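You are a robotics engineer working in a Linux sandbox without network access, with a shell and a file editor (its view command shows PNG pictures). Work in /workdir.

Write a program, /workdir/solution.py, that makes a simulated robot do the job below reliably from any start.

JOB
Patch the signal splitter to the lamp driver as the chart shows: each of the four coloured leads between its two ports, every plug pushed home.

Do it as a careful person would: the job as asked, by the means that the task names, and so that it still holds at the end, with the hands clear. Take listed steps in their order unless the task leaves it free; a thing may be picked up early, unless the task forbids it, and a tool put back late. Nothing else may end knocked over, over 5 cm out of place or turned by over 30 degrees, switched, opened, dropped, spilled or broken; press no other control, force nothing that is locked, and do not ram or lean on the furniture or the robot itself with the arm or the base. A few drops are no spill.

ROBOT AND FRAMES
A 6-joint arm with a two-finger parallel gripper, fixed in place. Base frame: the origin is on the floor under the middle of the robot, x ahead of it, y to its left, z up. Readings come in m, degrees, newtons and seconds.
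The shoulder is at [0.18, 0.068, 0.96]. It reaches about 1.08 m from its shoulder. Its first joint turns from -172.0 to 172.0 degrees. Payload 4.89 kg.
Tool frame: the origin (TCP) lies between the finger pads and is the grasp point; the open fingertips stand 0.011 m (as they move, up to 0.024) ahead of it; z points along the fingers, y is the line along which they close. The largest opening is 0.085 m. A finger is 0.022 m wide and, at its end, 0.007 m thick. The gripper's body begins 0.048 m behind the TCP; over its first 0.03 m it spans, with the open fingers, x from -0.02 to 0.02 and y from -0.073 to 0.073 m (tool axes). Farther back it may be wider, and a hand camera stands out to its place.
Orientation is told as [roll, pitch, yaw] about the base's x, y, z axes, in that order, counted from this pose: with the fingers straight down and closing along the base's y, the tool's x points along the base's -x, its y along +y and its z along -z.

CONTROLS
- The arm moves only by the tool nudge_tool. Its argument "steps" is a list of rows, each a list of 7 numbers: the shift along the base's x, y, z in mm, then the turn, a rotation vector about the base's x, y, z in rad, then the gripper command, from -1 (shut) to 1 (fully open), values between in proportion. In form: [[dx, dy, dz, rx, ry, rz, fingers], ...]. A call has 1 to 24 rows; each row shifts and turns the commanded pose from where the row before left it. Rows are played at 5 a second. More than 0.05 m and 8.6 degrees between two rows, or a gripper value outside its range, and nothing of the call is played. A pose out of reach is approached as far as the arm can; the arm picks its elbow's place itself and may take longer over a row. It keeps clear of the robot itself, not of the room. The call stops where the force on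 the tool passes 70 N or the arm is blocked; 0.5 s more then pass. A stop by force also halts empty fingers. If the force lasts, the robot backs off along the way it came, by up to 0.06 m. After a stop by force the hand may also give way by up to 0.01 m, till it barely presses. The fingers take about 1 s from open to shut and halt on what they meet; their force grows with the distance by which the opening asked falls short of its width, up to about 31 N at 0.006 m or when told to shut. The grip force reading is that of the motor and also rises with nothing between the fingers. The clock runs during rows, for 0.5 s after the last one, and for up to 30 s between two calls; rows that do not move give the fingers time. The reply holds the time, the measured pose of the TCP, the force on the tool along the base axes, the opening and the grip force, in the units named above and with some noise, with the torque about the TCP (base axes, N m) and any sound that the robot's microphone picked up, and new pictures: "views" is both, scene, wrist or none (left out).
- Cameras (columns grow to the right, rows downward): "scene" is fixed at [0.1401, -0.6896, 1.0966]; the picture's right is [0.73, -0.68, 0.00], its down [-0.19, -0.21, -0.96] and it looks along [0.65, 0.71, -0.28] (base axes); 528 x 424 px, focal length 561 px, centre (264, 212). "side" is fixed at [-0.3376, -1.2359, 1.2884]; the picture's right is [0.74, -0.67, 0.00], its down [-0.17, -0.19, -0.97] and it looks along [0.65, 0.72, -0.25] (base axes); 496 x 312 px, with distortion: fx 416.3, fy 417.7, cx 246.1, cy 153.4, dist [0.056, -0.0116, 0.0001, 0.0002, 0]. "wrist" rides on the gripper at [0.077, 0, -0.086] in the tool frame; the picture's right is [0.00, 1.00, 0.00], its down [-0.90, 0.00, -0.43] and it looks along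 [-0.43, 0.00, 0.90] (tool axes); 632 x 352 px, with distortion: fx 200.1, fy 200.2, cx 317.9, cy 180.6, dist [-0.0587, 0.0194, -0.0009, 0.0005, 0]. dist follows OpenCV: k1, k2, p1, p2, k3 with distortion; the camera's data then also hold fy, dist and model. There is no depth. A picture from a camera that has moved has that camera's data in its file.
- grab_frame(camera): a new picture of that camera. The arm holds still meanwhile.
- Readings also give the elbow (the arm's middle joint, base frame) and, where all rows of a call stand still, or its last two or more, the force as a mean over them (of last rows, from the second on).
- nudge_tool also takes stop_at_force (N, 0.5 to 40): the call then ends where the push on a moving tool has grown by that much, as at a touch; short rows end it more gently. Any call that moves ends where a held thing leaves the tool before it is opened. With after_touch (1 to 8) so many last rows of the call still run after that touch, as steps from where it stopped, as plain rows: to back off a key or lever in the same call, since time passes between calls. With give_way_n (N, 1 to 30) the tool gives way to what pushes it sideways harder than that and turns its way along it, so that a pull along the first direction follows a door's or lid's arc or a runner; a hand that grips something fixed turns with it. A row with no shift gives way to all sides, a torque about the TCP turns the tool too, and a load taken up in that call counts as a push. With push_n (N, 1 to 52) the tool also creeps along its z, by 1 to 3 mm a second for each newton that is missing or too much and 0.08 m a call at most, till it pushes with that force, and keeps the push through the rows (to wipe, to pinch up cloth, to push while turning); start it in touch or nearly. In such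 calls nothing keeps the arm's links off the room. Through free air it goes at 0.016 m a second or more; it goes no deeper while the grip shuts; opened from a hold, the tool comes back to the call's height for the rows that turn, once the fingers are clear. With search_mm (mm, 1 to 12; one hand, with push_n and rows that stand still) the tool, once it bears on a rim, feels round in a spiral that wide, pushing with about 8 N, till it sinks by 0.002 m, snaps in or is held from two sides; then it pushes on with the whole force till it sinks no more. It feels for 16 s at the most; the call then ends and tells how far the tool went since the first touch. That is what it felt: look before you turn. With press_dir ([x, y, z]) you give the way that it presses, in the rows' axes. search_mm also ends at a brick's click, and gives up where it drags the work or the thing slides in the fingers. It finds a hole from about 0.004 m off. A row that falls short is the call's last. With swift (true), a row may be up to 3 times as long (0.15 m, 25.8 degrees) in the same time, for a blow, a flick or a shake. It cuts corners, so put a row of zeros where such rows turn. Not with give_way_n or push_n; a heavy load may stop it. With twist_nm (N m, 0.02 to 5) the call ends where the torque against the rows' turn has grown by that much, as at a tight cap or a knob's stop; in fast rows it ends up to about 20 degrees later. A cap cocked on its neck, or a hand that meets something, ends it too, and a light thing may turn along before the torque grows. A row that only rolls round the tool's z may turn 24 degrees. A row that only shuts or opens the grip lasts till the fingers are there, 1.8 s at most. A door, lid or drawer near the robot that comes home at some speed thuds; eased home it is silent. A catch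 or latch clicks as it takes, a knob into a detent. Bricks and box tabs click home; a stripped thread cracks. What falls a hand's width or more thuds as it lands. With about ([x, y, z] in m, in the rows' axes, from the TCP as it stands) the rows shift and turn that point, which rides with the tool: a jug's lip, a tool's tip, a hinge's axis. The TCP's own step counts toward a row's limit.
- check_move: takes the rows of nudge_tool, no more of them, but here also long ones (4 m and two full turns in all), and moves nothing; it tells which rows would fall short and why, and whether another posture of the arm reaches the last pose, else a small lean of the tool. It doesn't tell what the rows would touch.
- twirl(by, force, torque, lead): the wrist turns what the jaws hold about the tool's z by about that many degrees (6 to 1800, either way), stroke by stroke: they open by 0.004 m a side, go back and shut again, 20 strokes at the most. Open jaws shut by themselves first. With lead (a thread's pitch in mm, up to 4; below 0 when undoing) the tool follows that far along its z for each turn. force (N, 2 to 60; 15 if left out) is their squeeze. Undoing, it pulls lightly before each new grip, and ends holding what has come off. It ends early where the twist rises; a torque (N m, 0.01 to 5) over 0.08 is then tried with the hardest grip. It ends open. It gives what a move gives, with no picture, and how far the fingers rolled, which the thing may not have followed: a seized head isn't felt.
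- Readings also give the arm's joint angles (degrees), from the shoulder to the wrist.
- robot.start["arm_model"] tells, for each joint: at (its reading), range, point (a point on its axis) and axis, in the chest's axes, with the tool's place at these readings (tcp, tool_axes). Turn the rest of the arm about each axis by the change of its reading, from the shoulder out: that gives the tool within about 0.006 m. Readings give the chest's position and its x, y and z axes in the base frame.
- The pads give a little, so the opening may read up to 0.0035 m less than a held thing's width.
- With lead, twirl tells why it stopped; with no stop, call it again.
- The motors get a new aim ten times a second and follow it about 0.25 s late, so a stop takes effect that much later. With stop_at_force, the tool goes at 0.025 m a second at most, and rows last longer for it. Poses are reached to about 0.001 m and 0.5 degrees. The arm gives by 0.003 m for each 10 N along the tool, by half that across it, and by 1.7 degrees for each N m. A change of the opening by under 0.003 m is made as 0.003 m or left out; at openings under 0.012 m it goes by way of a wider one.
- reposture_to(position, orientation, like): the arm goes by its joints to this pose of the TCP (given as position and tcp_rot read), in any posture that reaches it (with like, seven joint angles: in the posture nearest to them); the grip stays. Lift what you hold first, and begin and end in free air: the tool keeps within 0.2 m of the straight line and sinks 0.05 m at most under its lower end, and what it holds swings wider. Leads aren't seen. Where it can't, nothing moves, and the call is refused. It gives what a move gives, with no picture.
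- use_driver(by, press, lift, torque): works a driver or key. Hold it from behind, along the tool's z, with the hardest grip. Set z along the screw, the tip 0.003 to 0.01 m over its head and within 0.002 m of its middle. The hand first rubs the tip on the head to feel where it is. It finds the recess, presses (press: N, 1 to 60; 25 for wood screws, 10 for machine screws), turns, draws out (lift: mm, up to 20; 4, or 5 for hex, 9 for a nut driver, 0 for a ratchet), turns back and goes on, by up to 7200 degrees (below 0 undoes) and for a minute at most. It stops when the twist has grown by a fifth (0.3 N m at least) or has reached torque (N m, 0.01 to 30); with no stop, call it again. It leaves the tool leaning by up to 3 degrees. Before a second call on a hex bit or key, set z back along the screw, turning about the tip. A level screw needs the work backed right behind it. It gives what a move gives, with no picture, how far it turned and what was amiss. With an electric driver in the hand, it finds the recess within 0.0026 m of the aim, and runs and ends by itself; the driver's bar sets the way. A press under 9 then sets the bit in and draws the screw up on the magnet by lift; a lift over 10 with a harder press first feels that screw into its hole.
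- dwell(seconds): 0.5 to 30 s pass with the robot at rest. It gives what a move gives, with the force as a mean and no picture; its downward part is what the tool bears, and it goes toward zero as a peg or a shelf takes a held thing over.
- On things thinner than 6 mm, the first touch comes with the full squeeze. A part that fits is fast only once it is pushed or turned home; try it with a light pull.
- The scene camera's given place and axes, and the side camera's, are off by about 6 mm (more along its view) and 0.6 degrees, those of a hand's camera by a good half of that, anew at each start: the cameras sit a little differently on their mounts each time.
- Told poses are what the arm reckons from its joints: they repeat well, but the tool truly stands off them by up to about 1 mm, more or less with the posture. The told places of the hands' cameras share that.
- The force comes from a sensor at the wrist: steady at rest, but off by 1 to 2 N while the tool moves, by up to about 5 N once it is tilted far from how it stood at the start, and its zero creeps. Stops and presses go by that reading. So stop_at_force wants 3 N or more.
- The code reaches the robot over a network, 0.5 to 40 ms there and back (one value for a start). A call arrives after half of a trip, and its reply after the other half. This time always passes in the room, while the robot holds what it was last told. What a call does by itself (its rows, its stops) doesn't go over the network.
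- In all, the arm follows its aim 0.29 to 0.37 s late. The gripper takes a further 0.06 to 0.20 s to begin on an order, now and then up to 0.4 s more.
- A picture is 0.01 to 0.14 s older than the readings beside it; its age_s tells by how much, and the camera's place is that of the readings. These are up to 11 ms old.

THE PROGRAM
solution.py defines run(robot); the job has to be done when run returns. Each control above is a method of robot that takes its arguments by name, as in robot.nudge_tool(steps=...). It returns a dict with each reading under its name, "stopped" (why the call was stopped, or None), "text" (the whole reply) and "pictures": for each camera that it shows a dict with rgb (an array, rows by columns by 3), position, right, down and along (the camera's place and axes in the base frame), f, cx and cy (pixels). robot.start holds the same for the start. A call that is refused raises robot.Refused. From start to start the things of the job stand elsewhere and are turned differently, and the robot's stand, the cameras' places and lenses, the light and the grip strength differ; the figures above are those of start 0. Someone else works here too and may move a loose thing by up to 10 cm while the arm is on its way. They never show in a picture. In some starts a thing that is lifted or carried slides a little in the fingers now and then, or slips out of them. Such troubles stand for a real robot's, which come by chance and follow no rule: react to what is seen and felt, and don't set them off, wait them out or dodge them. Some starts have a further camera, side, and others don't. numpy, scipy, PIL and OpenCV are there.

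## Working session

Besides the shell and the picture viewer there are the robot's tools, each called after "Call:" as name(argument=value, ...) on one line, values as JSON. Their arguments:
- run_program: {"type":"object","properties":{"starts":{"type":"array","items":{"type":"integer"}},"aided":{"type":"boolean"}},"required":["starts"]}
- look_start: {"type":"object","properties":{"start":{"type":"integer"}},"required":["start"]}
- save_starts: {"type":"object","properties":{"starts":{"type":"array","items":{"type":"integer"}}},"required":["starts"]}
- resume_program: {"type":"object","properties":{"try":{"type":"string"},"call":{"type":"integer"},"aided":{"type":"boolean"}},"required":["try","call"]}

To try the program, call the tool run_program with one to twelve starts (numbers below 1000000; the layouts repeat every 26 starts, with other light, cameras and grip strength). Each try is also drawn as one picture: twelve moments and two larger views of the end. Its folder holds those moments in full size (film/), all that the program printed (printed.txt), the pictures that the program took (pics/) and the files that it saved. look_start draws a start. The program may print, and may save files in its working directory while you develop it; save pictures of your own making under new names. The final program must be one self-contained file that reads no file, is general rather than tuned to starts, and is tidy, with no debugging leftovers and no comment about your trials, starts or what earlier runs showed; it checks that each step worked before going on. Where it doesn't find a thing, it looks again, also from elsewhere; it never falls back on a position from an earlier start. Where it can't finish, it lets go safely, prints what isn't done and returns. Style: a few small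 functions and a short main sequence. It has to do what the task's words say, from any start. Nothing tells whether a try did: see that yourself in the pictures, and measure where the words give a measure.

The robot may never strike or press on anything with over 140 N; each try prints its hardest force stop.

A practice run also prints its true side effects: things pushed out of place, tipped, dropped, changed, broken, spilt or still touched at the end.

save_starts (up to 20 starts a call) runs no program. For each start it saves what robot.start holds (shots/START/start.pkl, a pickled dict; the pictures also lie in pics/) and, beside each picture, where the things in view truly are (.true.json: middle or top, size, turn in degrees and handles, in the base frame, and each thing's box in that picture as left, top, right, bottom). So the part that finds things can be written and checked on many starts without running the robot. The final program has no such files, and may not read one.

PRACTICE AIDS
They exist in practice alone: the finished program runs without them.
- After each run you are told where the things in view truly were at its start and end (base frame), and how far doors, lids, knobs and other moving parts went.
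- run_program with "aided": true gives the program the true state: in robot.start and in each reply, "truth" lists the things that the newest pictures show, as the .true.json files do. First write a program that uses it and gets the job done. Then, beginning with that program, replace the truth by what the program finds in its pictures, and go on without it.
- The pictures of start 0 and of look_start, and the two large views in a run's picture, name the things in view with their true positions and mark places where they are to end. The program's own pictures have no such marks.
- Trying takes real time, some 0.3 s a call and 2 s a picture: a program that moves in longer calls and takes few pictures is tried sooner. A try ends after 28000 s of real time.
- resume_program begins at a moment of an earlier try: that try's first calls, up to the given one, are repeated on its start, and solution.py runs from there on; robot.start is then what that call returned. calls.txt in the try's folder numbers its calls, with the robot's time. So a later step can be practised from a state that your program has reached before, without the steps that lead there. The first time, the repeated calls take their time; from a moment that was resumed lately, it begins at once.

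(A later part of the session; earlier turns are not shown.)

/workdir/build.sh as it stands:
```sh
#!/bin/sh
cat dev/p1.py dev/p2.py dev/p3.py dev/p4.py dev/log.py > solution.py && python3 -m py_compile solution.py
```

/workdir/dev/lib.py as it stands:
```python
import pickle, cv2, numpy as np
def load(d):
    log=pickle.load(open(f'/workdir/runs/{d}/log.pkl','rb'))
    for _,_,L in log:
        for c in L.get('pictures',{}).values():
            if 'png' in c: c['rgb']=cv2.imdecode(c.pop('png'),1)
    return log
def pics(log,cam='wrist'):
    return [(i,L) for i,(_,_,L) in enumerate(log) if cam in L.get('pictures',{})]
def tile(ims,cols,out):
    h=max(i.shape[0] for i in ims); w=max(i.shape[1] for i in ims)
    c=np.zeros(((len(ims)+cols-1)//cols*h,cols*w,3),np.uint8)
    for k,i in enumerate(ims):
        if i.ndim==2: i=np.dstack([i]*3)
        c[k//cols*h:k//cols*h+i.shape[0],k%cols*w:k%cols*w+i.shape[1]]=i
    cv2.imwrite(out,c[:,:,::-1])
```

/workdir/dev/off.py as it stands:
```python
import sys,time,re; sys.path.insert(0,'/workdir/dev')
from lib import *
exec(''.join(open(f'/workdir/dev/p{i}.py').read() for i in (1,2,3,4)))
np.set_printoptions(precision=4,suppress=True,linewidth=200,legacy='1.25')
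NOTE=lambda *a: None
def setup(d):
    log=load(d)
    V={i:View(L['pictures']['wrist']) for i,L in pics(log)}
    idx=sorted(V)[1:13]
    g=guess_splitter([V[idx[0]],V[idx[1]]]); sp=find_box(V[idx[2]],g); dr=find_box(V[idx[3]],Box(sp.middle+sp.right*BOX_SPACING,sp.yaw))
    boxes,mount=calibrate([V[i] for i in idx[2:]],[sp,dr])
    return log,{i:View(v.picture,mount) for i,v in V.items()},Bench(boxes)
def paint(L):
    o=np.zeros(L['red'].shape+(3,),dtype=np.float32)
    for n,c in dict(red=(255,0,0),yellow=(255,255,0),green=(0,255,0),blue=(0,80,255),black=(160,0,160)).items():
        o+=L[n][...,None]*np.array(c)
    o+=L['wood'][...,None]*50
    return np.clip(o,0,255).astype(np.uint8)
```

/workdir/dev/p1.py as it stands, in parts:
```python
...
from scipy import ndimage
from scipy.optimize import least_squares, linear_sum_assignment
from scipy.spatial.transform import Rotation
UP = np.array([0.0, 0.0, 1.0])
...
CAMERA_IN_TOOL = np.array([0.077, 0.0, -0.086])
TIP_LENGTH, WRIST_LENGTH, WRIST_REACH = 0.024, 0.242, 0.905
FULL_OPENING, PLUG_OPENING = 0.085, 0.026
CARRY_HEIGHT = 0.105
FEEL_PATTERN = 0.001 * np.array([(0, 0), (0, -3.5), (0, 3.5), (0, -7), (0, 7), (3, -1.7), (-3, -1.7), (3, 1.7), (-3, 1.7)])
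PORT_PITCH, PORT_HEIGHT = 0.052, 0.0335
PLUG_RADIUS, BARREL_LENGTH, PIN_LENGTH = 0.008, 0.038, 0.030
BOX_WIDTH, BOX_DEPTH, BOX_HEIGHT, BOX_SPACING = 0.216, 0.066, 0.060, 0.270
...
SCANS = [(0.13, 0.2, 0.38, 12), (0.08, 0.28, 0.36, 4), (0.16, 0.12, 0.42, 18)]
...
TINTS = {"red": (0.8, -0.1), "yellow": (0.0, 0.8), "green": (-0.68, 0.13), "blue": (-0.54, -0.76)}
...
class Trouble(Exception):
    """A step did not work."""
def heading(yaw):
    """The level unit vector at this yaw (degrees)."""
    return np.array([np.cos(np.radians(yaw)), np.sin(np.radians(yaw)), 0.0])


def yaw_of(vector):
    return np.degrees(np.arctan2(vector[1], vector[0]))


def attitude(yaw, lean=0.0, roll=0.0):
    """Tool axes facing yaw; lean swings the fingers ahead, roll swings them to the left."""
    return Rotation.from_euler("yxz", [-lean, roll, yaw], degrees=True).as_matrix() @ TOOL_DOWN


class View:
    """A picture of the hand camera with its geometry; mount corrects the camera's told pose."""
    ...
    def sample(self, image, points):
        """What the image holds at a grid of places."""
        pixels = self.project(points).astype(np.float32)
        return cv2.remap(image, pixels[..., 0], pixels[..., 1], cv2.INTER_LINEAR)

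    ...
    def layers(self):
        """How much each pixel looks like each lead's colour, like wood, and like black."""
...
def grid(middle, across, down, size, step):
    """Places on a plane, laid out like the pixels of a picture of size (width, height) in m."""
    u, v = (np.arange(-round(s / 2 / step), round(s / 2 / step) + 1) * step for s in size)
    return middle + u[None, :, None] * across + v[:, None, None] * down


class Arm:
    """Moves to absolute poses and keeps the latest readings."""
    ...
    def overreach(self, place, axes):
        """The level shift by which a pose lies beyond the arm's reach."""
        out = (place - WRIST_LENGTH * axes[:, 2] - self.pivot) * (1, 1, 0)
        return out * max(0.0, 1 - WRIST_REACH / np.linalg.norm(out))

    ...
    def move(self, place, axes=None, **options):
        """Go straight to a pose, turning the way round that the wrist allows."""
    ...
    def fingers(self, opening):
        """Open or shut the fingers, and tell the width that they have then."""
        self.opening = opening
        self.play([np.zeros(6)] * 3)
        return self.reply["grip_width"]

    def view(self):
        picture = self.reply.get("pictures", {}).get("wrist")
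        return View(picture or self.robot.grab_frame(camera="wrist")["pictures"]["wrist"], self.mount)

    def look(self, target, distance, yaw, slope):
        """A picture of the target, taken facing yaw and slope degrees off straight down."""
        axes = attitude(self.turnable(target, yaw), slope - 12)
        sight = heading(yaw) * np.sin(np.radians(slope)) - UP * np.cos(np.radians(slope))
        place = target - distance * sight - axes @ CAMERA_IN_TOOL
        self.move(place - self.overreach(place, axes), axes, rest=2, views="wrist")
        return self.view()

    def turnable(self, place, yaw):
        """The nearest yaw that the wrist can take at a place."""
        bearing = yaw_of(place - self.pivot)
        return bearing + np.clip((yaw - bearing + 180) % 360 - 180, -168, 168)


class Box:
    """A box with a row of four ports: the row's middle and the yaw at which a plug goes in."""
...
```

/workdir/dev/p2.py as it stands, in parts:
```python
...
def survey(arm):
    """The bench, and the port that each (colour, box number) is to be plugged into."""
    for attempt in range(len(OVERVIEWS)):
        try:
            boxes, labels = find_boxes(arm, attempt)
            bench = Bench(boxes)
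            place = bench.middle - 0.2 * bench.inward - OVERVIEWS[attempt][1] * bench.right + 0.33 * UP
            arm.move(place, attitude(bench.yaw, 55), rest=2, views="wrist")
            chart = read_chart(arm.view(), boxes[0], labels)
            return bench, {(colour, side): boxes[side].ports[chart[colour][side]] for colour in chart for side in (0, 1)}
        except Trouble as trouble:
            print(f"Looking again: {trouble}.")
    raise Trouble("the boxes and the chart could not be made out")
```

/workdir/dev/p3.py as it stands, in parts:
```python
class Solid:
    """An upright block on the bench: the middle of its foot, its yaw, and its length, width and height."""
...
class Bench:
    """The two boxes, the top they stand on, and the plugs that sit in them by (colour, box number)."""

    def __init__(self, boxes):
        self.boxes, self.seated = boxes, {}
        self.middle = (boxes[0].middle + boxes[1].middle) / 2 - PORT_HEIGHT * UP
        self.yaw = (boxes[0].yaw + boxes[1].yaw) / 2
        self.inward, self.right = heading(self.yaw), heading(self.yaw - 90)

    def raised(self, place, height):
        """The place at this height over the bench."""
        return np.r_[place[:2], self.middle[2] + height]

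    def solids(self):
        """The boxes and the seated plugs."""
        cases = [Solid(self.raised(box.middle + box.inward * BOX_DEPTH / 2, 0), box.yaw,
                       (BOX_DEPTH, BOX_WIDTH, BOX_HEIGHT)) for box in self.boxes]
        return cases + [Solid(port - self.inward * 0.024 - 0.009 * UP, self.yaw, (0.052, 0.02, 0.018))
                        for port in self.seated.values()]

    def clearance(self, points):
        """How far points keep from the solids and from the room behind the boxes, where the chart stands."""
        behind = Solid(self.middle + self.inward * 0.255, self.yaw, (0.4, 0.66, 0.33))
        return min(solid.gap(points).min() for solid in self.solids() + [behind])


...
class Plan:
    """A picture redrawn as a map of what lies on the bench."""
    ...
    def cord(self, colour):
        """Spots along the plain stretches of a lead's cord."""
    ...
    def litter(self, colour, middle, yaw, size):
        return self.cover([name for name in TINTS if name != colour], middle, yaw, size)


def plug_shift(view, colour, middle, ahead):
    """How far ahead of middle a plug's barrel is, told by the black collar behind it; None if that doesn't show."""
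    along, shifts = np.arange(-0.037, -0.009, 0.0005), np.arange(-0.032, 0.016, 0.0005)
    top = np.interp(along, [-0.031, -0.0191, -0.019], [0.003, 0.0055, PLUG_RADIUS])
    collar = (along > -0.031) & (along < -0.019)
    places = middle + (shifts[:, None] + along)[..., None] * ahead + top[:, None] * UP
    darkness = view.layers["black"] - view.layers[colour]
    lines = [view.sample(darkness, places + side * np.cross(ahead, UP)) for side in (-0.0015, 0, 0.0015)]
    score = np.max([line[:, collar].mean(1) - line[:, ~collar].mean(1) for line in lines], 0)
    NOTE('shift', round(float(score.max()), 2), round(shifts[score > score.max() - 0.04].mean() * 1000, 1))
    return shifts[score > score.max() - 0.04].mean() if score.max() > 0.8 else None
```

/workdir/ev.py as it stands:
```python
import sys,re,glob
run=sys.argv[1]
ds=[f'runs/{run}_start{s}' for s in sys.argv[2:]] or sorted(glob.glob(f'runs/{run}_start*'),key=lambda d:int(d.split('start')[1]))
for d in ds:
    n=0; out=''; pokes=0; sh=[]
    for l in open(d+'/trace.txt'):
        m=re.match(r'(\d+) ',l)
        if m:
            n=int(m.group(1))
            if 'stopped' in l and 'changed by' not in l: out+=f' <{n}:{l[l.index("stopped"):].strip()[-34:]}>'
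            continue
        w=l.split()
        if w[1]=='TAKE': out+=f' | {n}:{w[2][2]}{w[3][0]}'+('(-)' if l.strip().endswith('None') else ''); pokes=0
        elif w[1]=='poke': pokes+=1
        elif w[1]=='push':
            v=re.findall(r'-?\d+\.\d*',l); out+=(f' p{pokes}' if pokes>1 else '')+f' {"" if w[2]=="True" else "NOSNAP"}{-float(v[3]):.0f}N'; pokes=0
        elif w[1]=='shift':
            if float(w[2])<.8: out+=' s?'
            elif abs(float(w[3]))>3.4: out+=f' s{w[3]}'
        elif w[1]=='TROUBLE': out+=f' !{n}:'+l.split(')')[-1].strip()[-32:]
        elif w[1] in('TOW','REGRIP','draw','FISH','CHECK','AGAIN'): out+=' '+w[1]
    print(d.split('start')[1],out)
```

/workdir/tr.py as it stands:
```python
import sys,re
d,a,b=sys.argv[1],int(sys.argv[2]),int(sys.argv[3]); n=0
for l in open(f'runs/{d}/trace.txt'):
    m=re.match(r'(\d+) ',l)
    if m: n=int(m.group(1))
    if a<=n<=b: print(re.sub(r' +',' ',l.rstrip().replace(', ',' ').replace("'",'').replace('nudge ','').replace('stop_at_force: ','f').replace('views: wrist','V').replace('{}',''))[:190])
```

View /workdir/v/a.png

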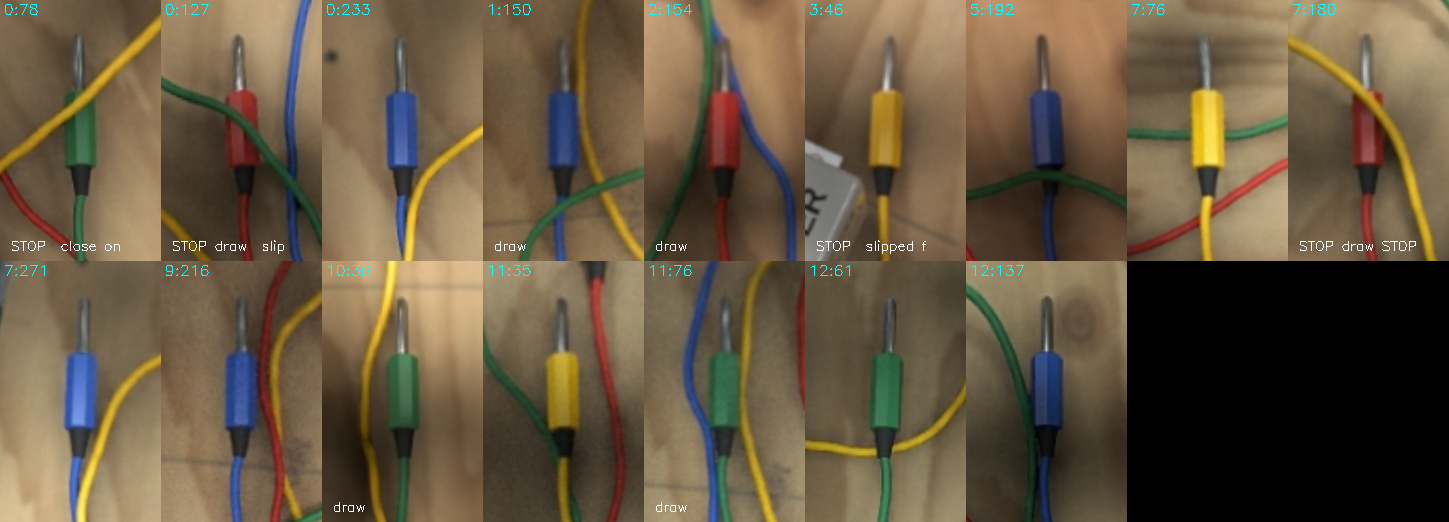

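```bash
cd /workdir; cat > dev/g2.py <<'E'
exec(open('/workdir/dev/off.py').read())
import glob
CN=dict(r='red',y='yellow',g='green',b='blue')
chart={'red':(0,2),'yellow':(1,0),'blue':(2,3),'green':(3,1)}
def shows(view,colour,middle,ahead):
    return view.sample(view.layers[colour],grid(middle+0.006*UP,ahead,np.cross(ahead,UP),(0.03,0.008),0.001)).mean()
A=[];B=[];S=[]
for d in sorted(glob.glob('/workdir/runs/009_start*')):
    d=d.split('/')[-1]; log,V,bench=setup(d); n=0; pushed=False
    for l in open(f'/workdir/runs/{d}/trace.txt'):
        m=re.match(r'(\d+) ',l)
        if m: n=int(m.group(1)); continue
        w=l.split()
        if w[1]=='TAKE': end=(CN[w[2][2]],int(w[3][0])); pushed=False
        if w[1]=='push': pushed=w[2]
        if w[1]=='shift':
            box=bench.boxes[end[1]]; port=box.ports[chart[end[0]][end[1]]]; mid=port-box.inward*.019
            if not pushed: mid=mid-box.inward*.046+box.inward*float(w[3])/1000
            r=[round(float(shows(V[n],c,mid,box.inward)),2) for c in [end[0]]+[c for c in TINTS if c!=end[0]]]
            (B if pushed else A).append((r[0],max(r[1:]),d[9:],n,pushed,w[2],w[3]))
            if pushed=='True': S.append(float(w[3]))
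print('in hand',sorted(A)[:8],max(a[1] for a in A))
print('seated',sorted(B)[:8],max(a[1] for a in B))
print(np.percentile(S,[0,5,25,50,75,95,100]))
E
python3 dev/g2.py; grep -h -i "passed its limit" runs/009_start{0,7}/trace.txt | cut -c1-220; grep -n thud runs/009_start*/trace.txt | cut -c1-60; cat dev/x1.py | head -40
```

```text
in hand [(0.32, 0.0, '9', 128, False, '1.28', '2.0'), (0.36, 0.0, '5', 112, False, '1.31', '-0.2'), (0.43, 0.0, '0', 145, False, '1.21', '-2.0'), (0.47, 0.0, '10', 132, False, '1.56', '-4.7'), (0.49, 0.0, '2', 163, False, '1.94', '-2.7'), (0.51, 0.0, '8', 127, False, '1.94', '-4.2'), (0.53, 0.0, '1', 63, False, '1.93', '-2.0'), (0.53, 0.0, '8', 45, False, '1.51', '-5.0')] 0.01
seated [(0.0, 0.0, '9', 143, 'False', '0.23', '12.8'), (0.57, 0.0, '7', 106, 'False', '1.9', '-11.0'), (0.75, 0.0, '5', 130, 'True', '1.95', '0.3'), (0.8, 0.0, '3', 244, 'True', '1.92', '-0.7'), (0.8, 0.0, '8', 137, 'True', '1.94', '-1.2'), (0.81, 0.0, '8', 57, 'True', '1.97', '-0.2'), (0.83, 0.0, '1', 71, 'True', '1.9', '0.8'), (0.84, 0.0, '2', 172, 'True', '1.94', '0.8')] 0.0
[-1.2 -0.7 -0.2  0.3  0.8  1.3  1.8]
130 nudge 3 [0. 0. 0.] g-1.00 {} -> 346.5 [0.6902, -0.1308, 0.7553] [0.6, -0.2, -84.5] [0.9, 0.2, -0.2] [-0.03, 0.15, -0.01] 0.0144 0.0  stopped in row 1: the force on the tool passed its limit at 
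184 nudge 14 [-32.5  56.3   3. ] g-1.00 {'stop_at_force': 9} -> 433.5 [0.7335, -0.0711, 0.7556] [1.3, -0.3, -59.7] [-2.1, -1.2, -0.1] [0.14, -0.27, -0.01] 0.0041 35.3  stopped in row 6: the force on the tool passed its l
runs/009_start3/trace.txt:241:185 nudge 4 [ 0.   0.  74.6] g
runs/009_start6/trace.txt:180:142 nudge 24 [98.5 63.8 -0.4] 
def run(robot):
    robot.start.setdefault('arm_model', {'point': [[0.06, 0, 0]]})
    arm = Arm(robot); arm.opening = 0.0
    X = np.array([1., 0, 0]); Y = np.array([0, 1., 0]); axes = attitude(0, 8)
    touch = arm.place + 0.0185 * X
    for force, offs in [(15, [(0, 0), (1, 0), (-1, 0), (2, 0), (-2, 0), (3, 0), (-3, 0), (0, 2), (0, -2), (0, 3.5), (0, -3.5), (0, 6), (0, -6), (0,0)]), (22, [(2, 0), (-2, 0), (3, 0), (-3, 0), (0,6),(0,0)])]:
        for y, z in offs:
            spot = touch + (y * Y + z * UP) / 1000
            arm.move(spot - 0.007 * X, axes, step=0.01, rest=1)
            arm.move(spot + 0.016 * X, step=0.002, stop_at_force=force)
            d = (arm.place - touch) * 1000; f = arm.reply['ft_force']
            arm.shift(-(d[0] / 1000 + 0.010) * X, step=0.005, views='wrist')
            t = [t for t in arm.reply['truth'] if t['name'] == 'green plug' and t['centre'][2] > 0.74][0]
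            print(force, (y, z), np.round(d, 1), f, np.round((t['centre'] - arm.place) * 1000), t['tilt'])
```

```bash
cd /workdir; cp dev/p3.py dev/p3_old.txt; cp dev/p4.py dev/p4_old.txt
python3 - <<'E'
import re
p=open('dev/p1.py').read()
p=p.replace("from scipy.optimize import least_squares, linear_sum_assignment","from scipy.optimize import least_squares")
p=p.replace("PLUG_RADIUS, BARREL_LENGTH, PIN_LENGTH = 0.008, 0.038, 0.030","PLUG_RADIUS, BARREL_LENGTH, PIN_LENGTH, LEAD_LENGTH = 0.008, 0.038, 0.030, 0.54")
p=p.replace("CARRY_HEIGHT = 0.105","CARRY_HEIGHT, MOST_SETBACKS = 0.105, 24")
open('dev/p1.py','w').write(p)
p=open('dev/p3.py').read()
p=p.replace('''    """The two boxes, the top they stand on, and the plugs that sit in them by (colour, box number)."""

    def __init__(self, boxes):
        self.boxes, self.seated = boxes, {}
''','''    """The two boxes and the top they stand on. A lead's end is a pair (colour, box number)."""

    def __init__(self, boxes):
        self.boxes, self.ports, self.seated, self.home = boxes, {}, set(), set()
''')
p=p.replace('''        return cases + [Solid(port - self.inward * 0.024 - 0.009 * UP, self.yaw, (0.052, 0.02, 0.018))
                        for port in self.seated.values()]
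''','''        return cases + [Solid(self.ports[end] - self.inward * 0.024 - 0.009 * UP, self.yaw, (0.052, 0.02, 0.018))
                        for end in self.seated]
''')
p=p.replace('''    def solids(self):''','''    def distance(self, place):
        """How far in front of the ports a place is."""
        return (self.middle - place) @ self.inward

    def solids(self):''')
i=p.index('def plug_shift')
p=p[:i]+'''def plug_shift(view, colour, middle, ahead):
    """How far ahead of middle a plug's barrel is, told by the black collar behind it; None if no such plug shows."""
    along, shifts = np.arange(-0.037, -0.009, 0.0005), np.arange(-0.026, 0.016, 0.0005)
    top = np.interp(along, [-0.031, -0.0191, -0.019], [0.003, 0.0055, PLUG_RADIUS])
    collar, across = (along > -0.031) & (along < -0.019), np.cross(ahead, UP)
    places = middle + (shifts[:, None] + along)[..., None] * ahead + top[:, None] * UP
    darkness = view.layers["black"] - view.layers[colour]
    lines = [view.sample(darkness, places + side * across) for side in (-0.0015, 0, 0.0015)]
    score = np.max([line[:, collar].mean(1) - line[:, ~collar].mean(1) for line in lines], 0)
    shift = shifts[score > score.max() - 0.04].mean() if score.max() > 0.8 else 0.0
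    barrel = grid(middle + shift * ahead + 0.006 * UP, ahead, across, (0.03, 0.008), 0.001)
    NOTE('shift', round(float(score.max()), 2), round(shift * 1000, 1), round(float(view.sample(view.layers[colour], barrel).mean()), 2))
    return shift if view.sample(view.layers[colour], barrel).mean() > 0.15 else None
'''
open('dev/p3.py','w').write(p)
p=open('dev/p2.py').read()
p=p.replace('''    """The bench, and the port that each (colour, box number) is to be plugged into."""''','''    """The bench, with the port that the chart gives for each end of each lead."""''')
p=p.replace('''            return bench, {(colour, side): boxes[side].ports[chart[colour][side]] for colour in chart for side in (0, 1)}
''','''            bench.ports = {(name, side): boxes[side].ports[chart[name][side]] for name in chart for side in (0, 1)}
            return bench
''')
open('dev/p2.py','w').write(p)
E
cat > dev/p4.py <<'E'


def hand_outline(opening):
    """Points on the hull of the hand and its camera, in the tool frame."""
    tiers, heights = [0, 0.02, 0.04, 0.05, 0.06, 0.1, 0.12, 0.26], np.r_[0:0.08:0.004, 0.08:0.26:0.02]
    half_x = np.interp(heights, tiers, [0.011, 0.012, 0.0195, 0.0195, 0.0195, 0.03, 0.045, 0.05])
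    half_y = np.interp(heights, tiers, [0.007, 0.012, 0.022, 0.035, 0.039, 0.04, 0.04, 0.04]) + opening / 2
    rim = [(a, b) for a in np.linspace(-1, 1, 5) for b in np.linspace(-1, 1, 7)]
    hand = [(a * x, b * y, TIP_LENGTH - h) for h, x, y in zip(heights, half_x, half_y) for a, b in rim]
    return np.vstack([hand, [CAMERA_IN_TOOL + (0.022 * a, 0.045 * b, 0.01) for a, b in rim]])


HAND = hand_outline(PLUG_OPENING)
Grasp = collections.namedtuple("Grasp", "cost place axes lean")


def other_end(end):
    return end[0], 1 - end[1]


def has_room(arm, bench, place, axes):
    return not arm.overreach(place, axes).any() and bench.clearance(place + HAND @ axes.T) > 0.003


def plan_grasp(arm, bench, plan, colour, plug):
    """The best pose from which to take a plug by its barrel, or None if there is none."""
    if plan.litter(colour, plug.place, plug.yaw, (0.032, 0.008)) > 12:
        return None
    yaw, options = arm.turnable(plug.place, plug.yaw), []
    for back in (0.006, 0.001, 0.011):
        middle = plug.place - back * heading(plug.yaw)
        beside, across = (plan.litter(colour, middle, yaw, (0.024, width)) for width in (0.044, 0.012))
        lowest = 0.0058 if beside > 15 else 0.0015
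        for lean, roll in itertools.product((8, 0, 16), (0, 8, -8)):
            axes = attitude(yaw, lean, roll)
            setback = (PLUG_RADIUS - lowest + (HAND @ axes[2]).min()) / axes[2, 2]
            depth, place = TIP_LENGTH - setback, middle - setback * axes[:, 2]
            cost = abs(lean - 8) / 20 + abs(roll) / 8 + abs(back - 0.006) * 60 + beside / 100 + across / 10
            if across < 25 and depth > 0.0015 and has_room(arm, bench, place, axes):
                options.append(Grasp(cost + 400 * max(0.0, 0.004 - depth), place, axes, lean))
    return min(options, key=lambda grasp: grasp.cost, default=None)


def plan_pinch(arm, bench, plan, colour, spot):
    """A pose from which to pinch the cord at a spot, or None."""
    if plan.litter(colour, spot.place, spot.yaw, (0.026, 0.036)) < 10:
        for lean, yaw in itertools.product((0, 15), (spot.yaw, spot.yaw + 180)):
            axes = attitude(yaw, lean)
            place = bench.raised(spot.place, 0) - (HAND @ axes[2]).min() * UP - TIP_LENGTH * axes[:, 2] * (1, 1, 0)
            if heading(yaw) @ heading(yaw_of(place - arm.pivot)) > -0.7 and has_room(arm, bench, place, axes):
                return Grasp(0.0, place, axes, lean)
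    return None


def plan_drag(arm, bench, plan, end, plug, length, grasp):
    """The shift of a cord, pinched this far from its plug, that brings the plug into the open; or None."""
    options, anchor = [], bench.ports[other_end(end)] - 0.06 * bench.inward
    for yaw, distance in itertools.product(range(0, 360, 20), (0.06, 0.09, 0.13, 0.18, 0.24)):
        path = grasp.place + 0.012 * UP + np.outer(np.linspace(0.25, 1, 4), distance * heading(yaw))
        hand = bench.raised(path[-1], PLUG_RADIUS)
        trail = yaw_of(plug.place - hand)
        goal = hand + length * heading(trail)
        taut = other_end(end) in bench.seated and np.linalg.norm(hand - anchor) + length > LEAD_LENGTH - 0.07
        if taut or np.linalg.norm(plug.place - hand) < length + 0.025 or bench.distance(hand) > 0.22:
            continue
        if all(has_room(arm, bench, place, grasp.axes) for place in path):
            room = min(bench.clearance(np.linspace(hand, goal + 0.03 * heading(trail), 8)), 0.07)
            cost = plan.litter(end[0], goal, trail, (0.05, 0.05)) / 100 - 150 * room + 8 * distance
            cost += 10 * max(0, abs((goal - bench.middle) @ bench.right) - 0.35)
            cost += 40 * max(0, bench.distance(goal) - 0.17) + 200 * np.linalg.norm(arm.overreach(goal, attitude(0)))
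            options.append((cost, distance * heading(yaw)))
    return min(options, key=lambda option: option[0], default=(0, None))[1]


def plan_tow(arm, bench, plans, end, plug):
    """Follow the cord from a plug to the first spot by which it can be dragged; gives that with the shift."""
    for plan in plans:
        spots, here, length = plan.cord(end[0]), plug.place - 0.03 * heading(plug.yaw), 0.03
        while spots and length < 0.28:
            spot, *spots = sorted(spots, key=lambda other: np.linalg.norm(other.place - here))
            here, length = spot.place, length + np.linalg.norm(spot.place - here)
            grasp = plan_pinch(arm, bench, plan, end[0], spot) if 0.043 < length < 0.28 else None
            by = grasp and plan_drag(arm, bench, plan, end, plug, length, grasp)
            if by is not None:
                return spot._replace(yaw=yaw_of(grasp.axes[:, 1]) - 90), by
    raise Trouble(f"there is no room to take the {end[0]} lead")


def scan(arm, bench, attempt):
    """Maps of the bench's left and right half; each attempt looks from elsewhere."""
    arm.opening, plans = FULL_OPENING, []
    back, aside, distance, slope = SCANS[attempt % len(SCANS)]
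    for side in sorted((-aside, aside), key=lambda side: -side * (arm.place - bench.middle) @ bench.right):
        middle = bench.middle - back * bench.inward + side * bench.right
        plans.append(Plan(arm.look(middle, distance, bench.yaw, slope), bench, middle, (0.6, 0.96), 0.002))
    return plans


def loose_plugs(bench, plans, colour):
    """The loose plugs of a lead by the end that they are to be, each with the map that shows it best."""
    ends, kept = [(colour, side) for side in (0, 1) if (colour, side) not in bench.seated], []
    sightings = [(plug, plan) for plan in plans for plug in plan.plugs(colour)[:3]] if ends else []
    for plug, plan in sorted(sightings, key=lambda sighting: -sighting[0].score):
        if len(kept) < len(ends) and all(np.linalg.norm(plug.place - other.place) > 0.04 for other, _ in kept):
            kept.append((plug, plan))
    kept.sort(key=lambda sighting: sighting[0].place @ bench.right)
    if len(kept) == 1 < len(ends):
        ends = [ends[int((kept[0][0].place - bench.middle) @ bench.right > 0)]]
    return dict(zip(ends, kept))


def choose(arm, bench, plans, setbacks):
    """The end to do next, with its plug and map if it is in view: begun leads, then those near and easy to take."""
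    options = [(50 + setbacks[end], end, None, None) for end in bench.ports if end not in bench.seated]
    for colour in TINTS:
        plugs = loose_plugs(bench, plans, colour)
        for end, (plug, plan) in plugs.items():
            grasp = plan_grasp(arm, bench, plan, colour, plug)
            cost = 20 * np.mean([bench.distance(other.place) for other, _ in plugs.values()]) + 2 * setbacks[end]
            cost += (grasp.cost if grasp else 7) - 8 * (other_end(end) in bench.seated)
            cost -= 2 * np.linalg.norm(plug.place - arm.pivot)
            if other_end(end) in plugs:
                # Slack in the cord pushes the plug that stays behind, which may lie near the bench's edge.
                behind = plugs[other_end(end)][0].place
                slack = max(0.0, LEAD_LENGTH - abs((behind - bench.ports[end]) @ bench.right))
                cost += slack * (1 + 200 * max(0.0, bench.distance(behind) - 0.17))
            options.append((cost, end, plug, plan))
    NOTE('choose', [(round(o[0], 1), o[1]) for o in options if o[2]])
    return min(options, key=lambda option: option[0])[1:]


def close_plan(arm, bench, spot):
    return Plan(arm.look(spot.place, 0.2, spot.yaw, 20), bench, spot.place, (0.4, 0.4), 0.001)


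def inspect(arm, bench, colour, plug):
    """Look at a plug from close by, following it if it has moved; gives it with the map round it."""
    for _ in range(3):
        plan = close_plan(arm, bench, plug)
        plugs = plan.plugs(colour)
        if not plugs:
            break
        old, plug = plug, max(plugs, key=lambda other: other.score - 2 * np.linalg.norm(other.place - plug.place))
        if np.linalg.norm(plug.place - old.place) < 0.02 and heading(plug.yaw) @ heading(old.yaw) > 0.9:
            return plug, plan
    raise Trouble(f"the {colour} plug is no longer where it was")


def take(arm, bench, place, axes, widths):
    """Come down on a pose and shut the fingers on something within these widths."""
    arm.opening = PLUG_OPENING
    arm.move(bench.raised(place, CARRY_HEIGHT), axes, rest=4)
    arm.move(place, axes, step=0.005, stop_at_force=6)
    if arm.place[2] - place[2] > 0.0045:
        raise Trouble("the fingers met something on the way down")
    if not widths[0] < arm.fingers(0.0) < widths[1] or arm.reply["stopped"]:
        arm.fingers(PLUG_OPENING)
        raise Trouble("the fingers did not close on the right thing")


def carry(arm, place, axes=None, **options):
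    """Move what is held, gently enough to notice a cord that catches."""
    place = place - arm.overreach(place, arm.axes if axes is None else axes)
    if not arm.move(place, axes, step=0.005, stop_at_force=9, **options) or not arm.holding:
        raise Trouble("the lead caught on something" if arm.holding else "the lead slipped from the fingers")


def let_go(arm, bench):
    """Open the fingers a little and rise clear of everything on the bench."""
    if arm.opening < PLUG_OPENING:
        arm.fingers(PLUG_OPENING)
    if arm.place[2] < bench.middle[2] + CARRY_HEIGHT - 0.01:
        arm.move(bench.raised(arm.place, CARRY_HEIGHT), step=0.02)


def put_down(arm, bench):
    """Lay whatever is held on the bench, away from the boxes."""
    if arm.holding:
        arm.shift(-bench.inward * np.clip(0.11 - bench.distance(arm.place), 0, 0.12), step=0.005, stop_at_force=9)
        arm.move(bench.raised(arm.place, TIP_LENGTH + 0.006), step=0.005, stop_at_force=5)
    let_go(arm, bench)


def tow(arm, bench, plans, end, plug):
    """Drag a plug into the open by its cord."""
    spot, by = plan_tow(arm, bench, plans, end, plug)
    plan = close_plan(arm, bench, spot)
    near = [other for other in plan.cord(end[0]) if np.linalg.norm(other.place - spot.place) < 0.03]
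    near.sort(key=lambda other: np.linalg.norm(other.place - spot.place))
    grasp = next(filter(None, (plan_pinch(arm, bench, plan, end[0], other) for other in near)), None)
    if grasp is None:
        raise Trouble(f"the {end[0]} cord is no longer free where it was")
    NOTE('TOW', end, plug.place, grasp.place, by)
    take(arm, bench, grasp.place, grasp.axes, (0.0015, 0.012))
    carry(arm, arm.place + 0.012 * UP)
    carry(arm, spot.place + by + (arm.place - spot.place) * UP)
    let_go(arm, bench)


def pick_up(arm, bench, plan, colour, plug, grasp):
    """Take a plug, draw it out from under what lies over its pin, and lift it; gives its middle in the tool frame."""
    take(arm, bench, grasp.place, grasp.axes, (0.0135, 0.018))
    held, ahead = (plug.place - arm.place) @ arm.axes * (1, 0, 1), heading(plug.yaw)
    over_pin = bench.raised(plug.place, PORT_HEIGHT) + np.outer(np.linspace(0.02, 0.052, 5), ahead)
    if plan.litter(colour, plug.place + 0.03 * ahead, plug.yaw, (0.05, 0.016)) > 10 or bench.clearance(over_pin) < 0.008:
        steps = [arm.place - back * ahead + 0.003 * UP for back in np.arange(0.005, 0.066, 0.005)]
        NOTE('draw out')
        carry(arm, [arm.place, *itertools.takewhile(lambda place: has_room(arm, bench, place, arm.axes), steps)][-1])
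    carry(arm, bench.raised(arm.place, CARRY_HEIGHT))
    return held


def find_hole(arm, box, touch):
    """Feel for the hole with the pin, round the pose at which the pin should meet the port."""
    axes = arm.axes
    for right, up in FEEL_PATTERN:
        spot = touch + right * box.right + up * UP
        arm.move(spot - 0.007 * box.inward, axes, step=0.01, rest=1)
        arm.move(spot + 0.016 * box.inward, step=0.002, stop_at_force=15)
        NOTE('poke', right, up, np.round((arm.place - touch) * 1000, 1))
        if not arm.holding:
            raise Trouble("the plug slipped from the fingers")
        if (arm.place - touch) @ box.inward > 0.005:
            return
        arm.shift(-0.006 * box.inward)
    raise Trouble("the pin did not find the hole")


def push(arm, bench, end, distance):
    """Push in short steps till the plug snaps in, resists hard or slides in the fingers; then ease off and let go."""
    box, arm.snapped = bench.boxes[end[1]], False
    arm.shift(box.inward * np.clip(distance, 0.002, 0.014), step=0.004)
    for _ in range(24):
        room = (box.middle - arm.place - 0.017 * arm.axes[:, 2]) @ box.inward
        if arm.snapped or arm.reply["stopped"] or room < 0.0145 or arm.reply["ft_force"] @ box.inward < -48:
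            break
        arm.shift(0.002 * box.inward)
    NOTE('push', arm.snapped, np.round([room * 1000, 0., 0.], 1), arm.reply['ft_force'])
    if arm.snapped:
        bench.home.add(end)
    arm.shift(box.inward * 0.0003 * (arm.reply["ft_force"] @ box.inward), rest=1)
    let_go(arm, bench)


def shortfall(arm, bench, end):
    """By how much a plug in its port is short of home, as seen from above."""
    box = bench.boxes[end[1]]
    middle = bench.ports[end] - box.inward * BARREL_LENGTH / 2
    arm.move(bench.raised(middle - 0.005 * box.inward, CARRY_HEIGHT), attitude(box.yaw, 8), step=0.02, rest=3,
             views="wrist")
    shift = plug_shift(arm.view(), end[0], middle, box.inward)
    if shift is None or shift < -0.003:
        bench.home.discard(end)
    if shift is None or shift < -0.024:
        bench.seated.discard(end)
        raise Trouble(f"the {end[0]} plug is not in its port")
    return -shift


def regrip(arm, bench, end, distance):
    """Shut the fingers round a plug that sits in its port, at this distance from the box."""
    box = bench.boxes[end[1]]
    axes = attitude(box.yaw, 8)
    take(arm, bench, bench.ports[end] - distance * box.inward - 0.017 * axes[:, 2], axes, (0.003, 0.018))


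def unplug(arm, bench, end):
    regrip(arm, bench, end, shortfall(arm, bench, end) + 0.022)
    bench.home.discard(end)
    arm.shift(-0.05 * bench.inward, step=0.004)
    if not arm.holding:
        raise Trouble(f"the {end[0]} plug would not come out")
    bench.seated.discard(end)


def secure(arm, bench, end):
    """Make sure that a plug is home: push it by its shoulder if it isn't, and draw it out if that fails."""
    short = shortfall(arm, bench, end)
    if end not in bench.home:
        NOTE('REGRIP', short)
        regrip(arm, bench, end, short + BARREL_LENGTH + 0.0135)
        push(arm, bench, end, short)
        if shortfall(arm, bench, end) < 0.0015:
            bench.home.add(end)
    if end not in bench.home:
        unplug(arm, bench, end)
        raise Trouble(f"the {end[0]} plug would not go home")


def plug_in(arm, bench, end, held, lean):
    """Carry the held plug to its port, first away from the bench's edge, and push it home."""
    box = bench.boxes[end[1]]
    axes = attitude(box.yaw, lean)
    touch = bench.ports[end] - box.inward * (BARREL_LENGTH / 2 + PIN_LENGTH) - axes @ held
    before = touch - 0.016 * box.inward
    carry(arm, arm.place + box.inward * ((before - arm.place) @ box.inward))
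    carry(arm, bench.raised(before, CARRY_HEIGHT), axes)
    carry(arm, before, axes, rest=2, views="wrist")
    shift = plug_shift(arm.view(), end[0], arm.place + arm.axes @ held, box.inward)
    if shift is None:
        raise Trouble(f"the {end[0]} plug is not in the fingers")
    touch -= shift * box.inward
    find_hole(arm, box, touch)
    bench.seated.add(end)
    push(arm, bench, end, (touch - arm.place) @ box.inward + PIN_LENGTH)
    secure(arm, bench, end)


def lay_out(arm, bench, end):
    """Unplug an end, lift the whole lead by it, and lay it out afresh along the bench."""
    NOTE('HAUL', end)
    unplug(arm, bench, end)
    middle, along = bench.middle - 0.12 * bench.inward, bench.right * (1 if end[1] else -1)
    carry(arm, bench.raised(arm.place, 2 * CARRY_HEIGHT))
    carry(arm, bench.raised(middle - 0.2 * along, LEAD_LENGTH), attitude(yaw_of(along), 8))
    carry(arm, bench.raised(middle + 0.36 * along, 0.06))
    put_down(arm, bench)


def connect(arm, bench, end, plug, wide_plan, setbacks):
    """Plug one end in. One that can't be taken is dragged into the open, or at last its lead is laid out anew."""
    if other_end(end) in bench.seated and setbacks % 6 == (5 if plug else 2):
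        return lay_out(arm, bench, other_end(end))
    if plug is None:
        raise Trouble(f"a {end[0]} plug is not in view")
    plug, plan = inspect(arm, bench, end[0], plug)
    grasp = plan_grasp(arm, bench, plan, end[0], plug)
    NOTE('TAKE', end, plug, grasp and (grasp.cost, grasp.lean))
    if grasp is None or setbacks % 6 == 3:
        return tow(arm, bench, (plan, wide_plan), end, plug)
    return plug_in(arm, bench, end, pick_up(arm, bench, plan, end[0], plug, grasp), grasp.lean)


def patch(arm, bench):
    """Connect end after end, till a last look shows every plug home or too much has gone wrong."""
    setbacks = collections.Counter()
    while sum(setbacks.values()) < MOST_SETBACKS:
        end = None
        try:
            if len(bench.seated) == len(bench.ports):
                NOTE('CHECK')
                for end in sorted(bench.ports, key=lambda end: bench.ports[end] @ bench.right):
                    secure(arm, bench, end)
                return
            end, plug, plan = choose(arm, bench, scan(arm, bench, sum(setbacks.values())), setbacks)
            connect(arm, bench, end, plug, plan, setbacks[end])
        except (Trouble, arm.robot.Refused) as trouble:
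            NOTE('TROUBLE', end, trouble)
            print(f"Trying again: {trouble}.")
            put_down(arm, bench)
        setbacks[end] += end not in bench.home


def run(robot):
    arm = Arm(robot)
    try:
        bench = survey(arm)
        patch(arm, bench)
        arm.shift(0.12 * UP - 0.1 * bench.inward)
    except (Trouble, robot.Refused) as trouble:
        arm.fingers(FULL_OPENING)
        print(f"The patching is not done: {trouble}.")
        return
    left = [f"{end[0]} at the {('splitter', 'driver')[end[1]]}" for end in bench.ports if end not in bench.home]
    print(f"Not plugged home: {', '.join(left)}." if left else "All four leads are patched.")
E
sed -i "s/('TOW','REGRIP','draw','FISH','CHECK','AGAIN')/('TOW','REGRIP','draw','HAUL','CHECK')/" ev.py
./build.sh && echo built
```

```text
built
```

```bash
cd /workdir; python3 - <<'E'
p=open('dev/p4.py').read()
p=p.replace("    carry(arm, spot.place + by + (arm.place - spot.place) * UP)\n","    carry(arm, arm.place + by)\n")
p=p.replace("    while sum(setbacks.values()) < MOST_SETBACKS:\n","    for _ in range(MOST_ROUNDS):\n")
p=p.replace("setbacks % 6 == (5 if plug else 2):","(setbacks + 1) % (6 if plug else 3) == 0:")
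open('dev/p4.py','w').write(p)
p=open('dev/p1.py').read()
p=p.replace("CARRY_HEIGHT, MOST_SETBACKS = 0.105, 24","CARRY_HEIGHT, MOST_ROUNDS = 0.105, 32")
open('dev/p1.py','w').write(p)
E
cat > dev/mkres.py <<'E'
# usage: mkres.py run_start seated(e.g. r0,r1,..) [extra code]  -> solution.py that skips the survey
exec(open('/workdir/dev/off.py').read())
d=sys.argv[1]; log,V,bench=setup(d); CN=dict(r='red',y='yellow',g='green',b='blue')
v=next(iter(V.values())); told=View(v.picture)
mount=np.r_[(v.eye-told.eye)@told.axes.T, Rotation.from_matrix(v.axes@told.axes.T).as_rotvec()]
seated={(CN[s[0]],int(s[1])) for s in sys.argv[2].split(',') if s}
code=f'''
_Arm = Arm
def Arm(robot):
    robot.start.setdefault('arm_model', {{'point': [[0.06, 0, 0]]}})
    arm = _Arm(robot); arm.mount = np.array({mount.tolist()}); return arm
def survey(arm):
    bench = Bench([Box(m, y) for m, y in {[(b.middle.tolist(),float(b.yaw)) for b in bench.boxes]}])
    chart = {{'red':(0,2),'yellow':(1,0),'blue':(2,3),'green':(3,1)}}
    bench.ports = {{(n, s): bench.boxes[s].ports[chart[n][s]] for n in chart for s in (0, 1)}}
    bench.seated = set({list(seated)}); bench.home = set(bench.seated)
    {sys.argv[3] if len(sys.argv)>3 else ''}
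    return bench
'''
open('/workdir/solution.py','w').write(''.join(open(f'/workdir/dev/p{i}.py').read() for i in (1,2,3,4))+code+open('/workdir/dev/log.py').read())
E
python3 dev/mkres.py 009_start6 r0,r1,y0,y1,g0,g1,b1 && python3 -m py_compile solution.py && tail -42 solution.py | head -14; sed -n 150,156p runs/009_start6/calls.txt | cut -c1-150
```

```text
    left = [f"{end[0]} at the {('splitter', 'driver')[end[1]]}" for end in bench.ports if end not in bench.home]
    print(f"Not plugged home: {', '.join(left)}." if left else "All four leads are patched.")

_Arm = Arm
def Arm(robot):
    robot.start.setdefault('arm_model', {'point': [[0.06, 0, 0]]})
    arm = _Arm(robot); arm.mount = np.array([0.0014509255032373275, 0.0032594866581654395, 0.0003455815677100091, 0.0008873213250795584, 0.0018296429156808224, 0.0005694660224825589]); return arm
def survey(arm):
    bench = Bench([Box(m, y) for m, y in [([0.8696118993015226, 0.13404280632672735, 0.7541335451552812], -0.12342089926395411), ([0.8691064107075708, -0.13586169628897646, 0.7542880234117878], -0.03501120115519294)]])
    chart = {'red':(0,2),'yellow':(1,0),'blue':(2,3),'green':(3,1)}
    bench.ports = {(n, s): bench.boxes[s].ports[chart[n][s]] for n in chart for s in (0, 1)}
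    bench.seated = set([('green', 0), ('red', 1), ('yellow', 1), ('red', 0), ('blue', 1), ('yellow', 0), ('green', 1)]); bench.home = set(bench.seated)
    
    return bench
150 400.9 s nudge_tool
151 402.2 s nudge_tool
152 403.8 s nudge_tool
153 406.2 s nudge_tool
154 409.4 s nudge_tool
155 412.7 s nudge_tool
156 416.7 s nudge_tool
```

Call:
resume_program(try="009_start6", call=152, aided=true)

```text
start 6: the program ran to its end; ended at 679 s after 92 calls; force stops 0; side effects: none; picture: runs/011_start6/film.png
truly, at the start (base frame, m): blue patch lead middle [0.632, -0.052, 0.723]; blue plug middle [0.62, 0.223, 0.728], turned 2.0 degrees; blue plug middle [0.644, -0.327, 0.728], turned -178.0 degrees; red patch lead middle [0.721, 0.127, 0.723]; red plug middle [0.725, 0.402, 0.728], turned -1.0 degrees; red plug middle [0.719, -0.148, 0.728], turned 179.0 degrees; green patch lead middle [0.843, 0.09, 0.724]; green plug middle [0.86, 0.363, 0.728], turned -4.0 degrees; green plug middle [0.826, -0.184, 0.728], turned 178.0 degrees; yellow patch lead middle [0.852, -0.078, 0.725]; yellow plug middle [0.829, 0.196, 0.728], turned 9.0 degrees; yellow plug middle [0.855, -0.353, 0.728], turned 177.0 degrees
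truly, at the end (base frame, m): blue patch lead middle [0.732, -0.043, 0.741]; blue plug middle [0.86, 0.109, 0.754], turned 166.0 degrees; blue plug middle [0.86, -0.213, 0.754], turned -88.0 degrees; red patch lead middle [0.75, 0.025, 0.734]; red plug middle [0.859, 0.213, 0.754], turned -90.0 degrees; red plug middle [0.859, -0.161, 0.754], turned -91.0 degrees; green patch lead middle [0.753, -0.001, 0.747]; green plug middle [0.86, 0.057, 0.754], turned -90.0 degrees; green plug middle [0.859, -0.109, 0.754], turned 90.0 degrees; yellow patch lead middle [0.783, -0.016, 0.748]; yellow plug middle [0.86, 0.161, 0.754], turned -91.0 degrees; yellow plug middle [0.859, -0.058, 0.754], turned -89.0 degrees
Trying again: a blue plug is not in view.
Trying again: a blue plug is not in view.
All four leads are patched.
```

```bash
cd /workdir; python3 ev.py 011; python3 tr.py 011_start6 6 32; grep shift runs/011_start6/trace.txt | tail -9
```

```text
6  !2:a blue plug is not in view !4:a blue plug is not in view HAUL | 33:b1 9N | 53:b0 TOW | 65:b0 16N CHECK
6 9 [ 0.9 240.2 -0.7] g1.00 {V} -> 423.4 [0.6653 0.1197 1.0429] [-0.1 -6.1 -0.1] [0.2 -0.9 0.5] [0.11 0.01 0.03] 0.085 0.1
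 # choose []
 # HAUL (blue 1)
7 24 [ 179.8 -333.5 -217.2] g1.00 -> 430.6 [0.8457 -0.2151 0.8241] [0.1 -7.9 -0.1] [-0.2 0.2 0.8] [-0.06 -0.01 0.03] 0.085 0.1
8 1 [0. 0. 0.] g1.00 {V} -> 431.6 [0.8457 -0.215 0.8243] [0.1 -7.9 -0.1] [-0.2 0.4 0.9] [-0.09 -0.01 0.03] 0.085 0.0
 # shift 1.93 0.3 0.99
9 5 [-0.8 1.2 1.4] g-0.39 -> 433.3 [0.8445 -0.214 0.8262] [-0.2 -8.2 0.0] [0.3 -0.1 0.4] [-0.01 0.04 0.03] 0.0259 0.1
10 12 [ 0.4 0.2 -55.1] g-0.39 {f6} -> 436.4 [0.8449 -0.214 0.7708] [0.2 -7.8 -0.1] [0.2 0.0 0.7] [-0.04 0.06 0.03] 0.0259 0.1
11 3 [0. 0. 0.] g-1.00 -> 438.2 [0.8448 -0.2136 0.7708] [0.2 -7.8 0.1] [0.0 2.0 0.8] [0.01 0.04 0.1] 0.0155 42.4
12 13 [-50. 0.1 0. ] g-1.00 -> 441.5 [0.7955 -0.214 0.7703] [0.2 -7.8 -0.1] [0.4 0.1 0.6] [-0.01 0.1 0.0] 0.0155 42.5 pop
13 24 [ 0. 0. 116.7] g-1.00 {f9} -> 447.0 [0.7951 -0.214 0.8881] [0.2 -7.8 -0.1] [-0.1 -0.1 -0.3] [-0.01 0.04 0.01] 0.0155 42.5
14 9 [ 0. 0. 43.7] g-1.00 {f9} -> 449.5 [0.7955 -0.2137 0.9321] [0.2 -7.8 -0.1] [0.3 0.0 -0.4] [-0.01 0.05 0.02] 0.0155 42.5
15 24 [-10.4 93.5 74.4] g-1.00 {f9} -> 455.0 [0.7861 -0.1203 1.0072] [0.3 -7.9 -20.0] [0.2 -0.2 -0.1] [0.0 0.02 0.02] 0.0155 42.4
16 24 [-10.4 93.5 74.4] g-1.00 {f9} -> 460.5 [0.7761 -0.0273 1.0811] [0.2 -8.0 -40.4] [0.3 -0.5 -0.3] [0.01 0.02 0.02] 0.0155 42.5
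17 24 [-10.4 93.5 74.4] g-1.00 {f9} -> 466.1 [0.7667 0.0671 1.1553] [0.1 -8.0 -61.2] [0.4 -0.6 -0.6] [0.04 0.04 0.02] 0.0155 42.5
18 24 [-10.4 93.5 74.4] g-1.00 {f9} -> 471.6 [0.7571 0.1603 1.2297] [-0.1 -7.9 -81.5] [0.6 -0.4 -0.3] [0.0 0.07 0.03] 0.0155 42.9
19 10 [-4.3 39. 31. ] g-1.00 {f9} -> 474.3 [0.7523 0.1953 1.2567] [0.2 -7.6 -89.0] [0.3 -0.3 0.2] [0.01 0.04 0.02] 0.0155 42.1
20 24 [ -0.6 -90.8 -77.7] g-1.00 {f9} -> 479.8 [0.7528 0.1039 1.1805] [0.4 -7.6 -89.1] [0.4 0.2 0.3] [-0.07 0.05 0.03] 0.0155 43.1
21 24 [ -0.6 -90.8 -77.7] g-1.00 {f9} -> 485.3 [0.7524 0.0131 1.1035] [0.4 -7.6 -89.2] [0.5 0.3 0.0] [-0.09 0.07 0.0] 0.0155 43.0
22 24 [ -0.6 -90.8 -77.7] g-1.00 {f9} -> 490.8 [0.7528 -0.0784 1.0266] [0.4 -7.6 -89.2] [0.3 0.0 -0.1] [-0.04 0.04 0.01] 0.0155 43.1
23 24 [ -0.6 -90.8 -77.7] g-1.00 {f9} -> 496.3 [0.7528 -0.1695 0.95] [0.4 -7.6 -89.2] [0.2 -0.1 0.3] [-0.02 0.04 0.03] 0.0155 43.3
24 24 [ -0.6 -90.8 -77.7] g-1.00 {f9} -> 501.9 [0.7526 -0.2605 0.8729] [0.3 -7.6 -89.2] [0.4 0.2 0.4] [-0.03 0.05 0.02] 0.0155 42.7
25 24 [ -0.6 -90.8 -77.7] g-1.00 {f9} -> 507.4 [0.7525 -0.3517 0.7963] [0.4 -7.6 -89.1] [0.4 0.9 0.2] [-0.11 0.06 0.01] 0.0155 42.9
26 3 [ -0.1 -11.3 -9.7] g-1.00 {f9} -> 508.7 [0.7526 -0.3634 0.7864] [0.4 -7.6 -89.2] [0.6 0.7 0.4] [-0.09 0.07 -0.01] 0.0155 42.8
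27 1 [0. 0. 0.] g-1.00 {f9} -> 509.6 [0.7526 -0.3633 0.7864] [0.4 -7.6 -89.1] [0.5 0.5 0.3] [-0.06 0.07 -0.01] 0.0155 42.9
28 8 [ 0. 0. -35.7] g-1.00 {f5} -> 511.9 [0.7526 -0.3632 0.7507] [0.4 -7.6 -89.1] [0.1 -0.2 0.4] [0.04 0.0 0.02] 0.0155 42.4
29 3 [0. 0. 0.] g-0.39 -> 513.6 [0.7526 -0.3631 0.7507] [0.4 -7.6 -89.1] [0.2 -0.4 0.9] [0.04 0.02 0.03] 0.0263 0.1
30 4 [ 0. 0. 75.] g-0.39 -> 515.1 [0.7528 -0.3633 0.8257] [0.4 -7.6 -89.1] [0.6 -0.2 0.2] [-0.01 0.07 0.0] 0.0263 0.0
31 14 [-15.7 162.6 180.7] g1.00 {V} -> 518.7 [0.7374 -0.201 1.007] [-0.2 0.0 -0.3] [0.4 -0.1 0.0] [0.0 0.03 0.02] 0.0853 0.1
32 13 [ 0.2 400.3 -0.6] g1.00 {V} -> 522.1 [0.737 0.1994 1.0058] [0.0 -0.3 0.2] [0.0 -0.6 0.2] [0.07 0.0 0.01] 0.0853 0.0
 # choose [(8.9 (blue 0)) (1.2 (blue 1))]
   # shift 1.77 0.3 1.0
   # shift 1.86 -0.7 1.0
   # shift 1.74 0.3 1.0
   # shift 1.86 0.3 1.0
   # shift 1.83 1.0 1.0
   # shift 1.94 0.8 1.0
   # shift 1.83 -0.2 0.85
   # shift 1.92 0.3 1.0
   # shift 1.93 0.8 1.0
```

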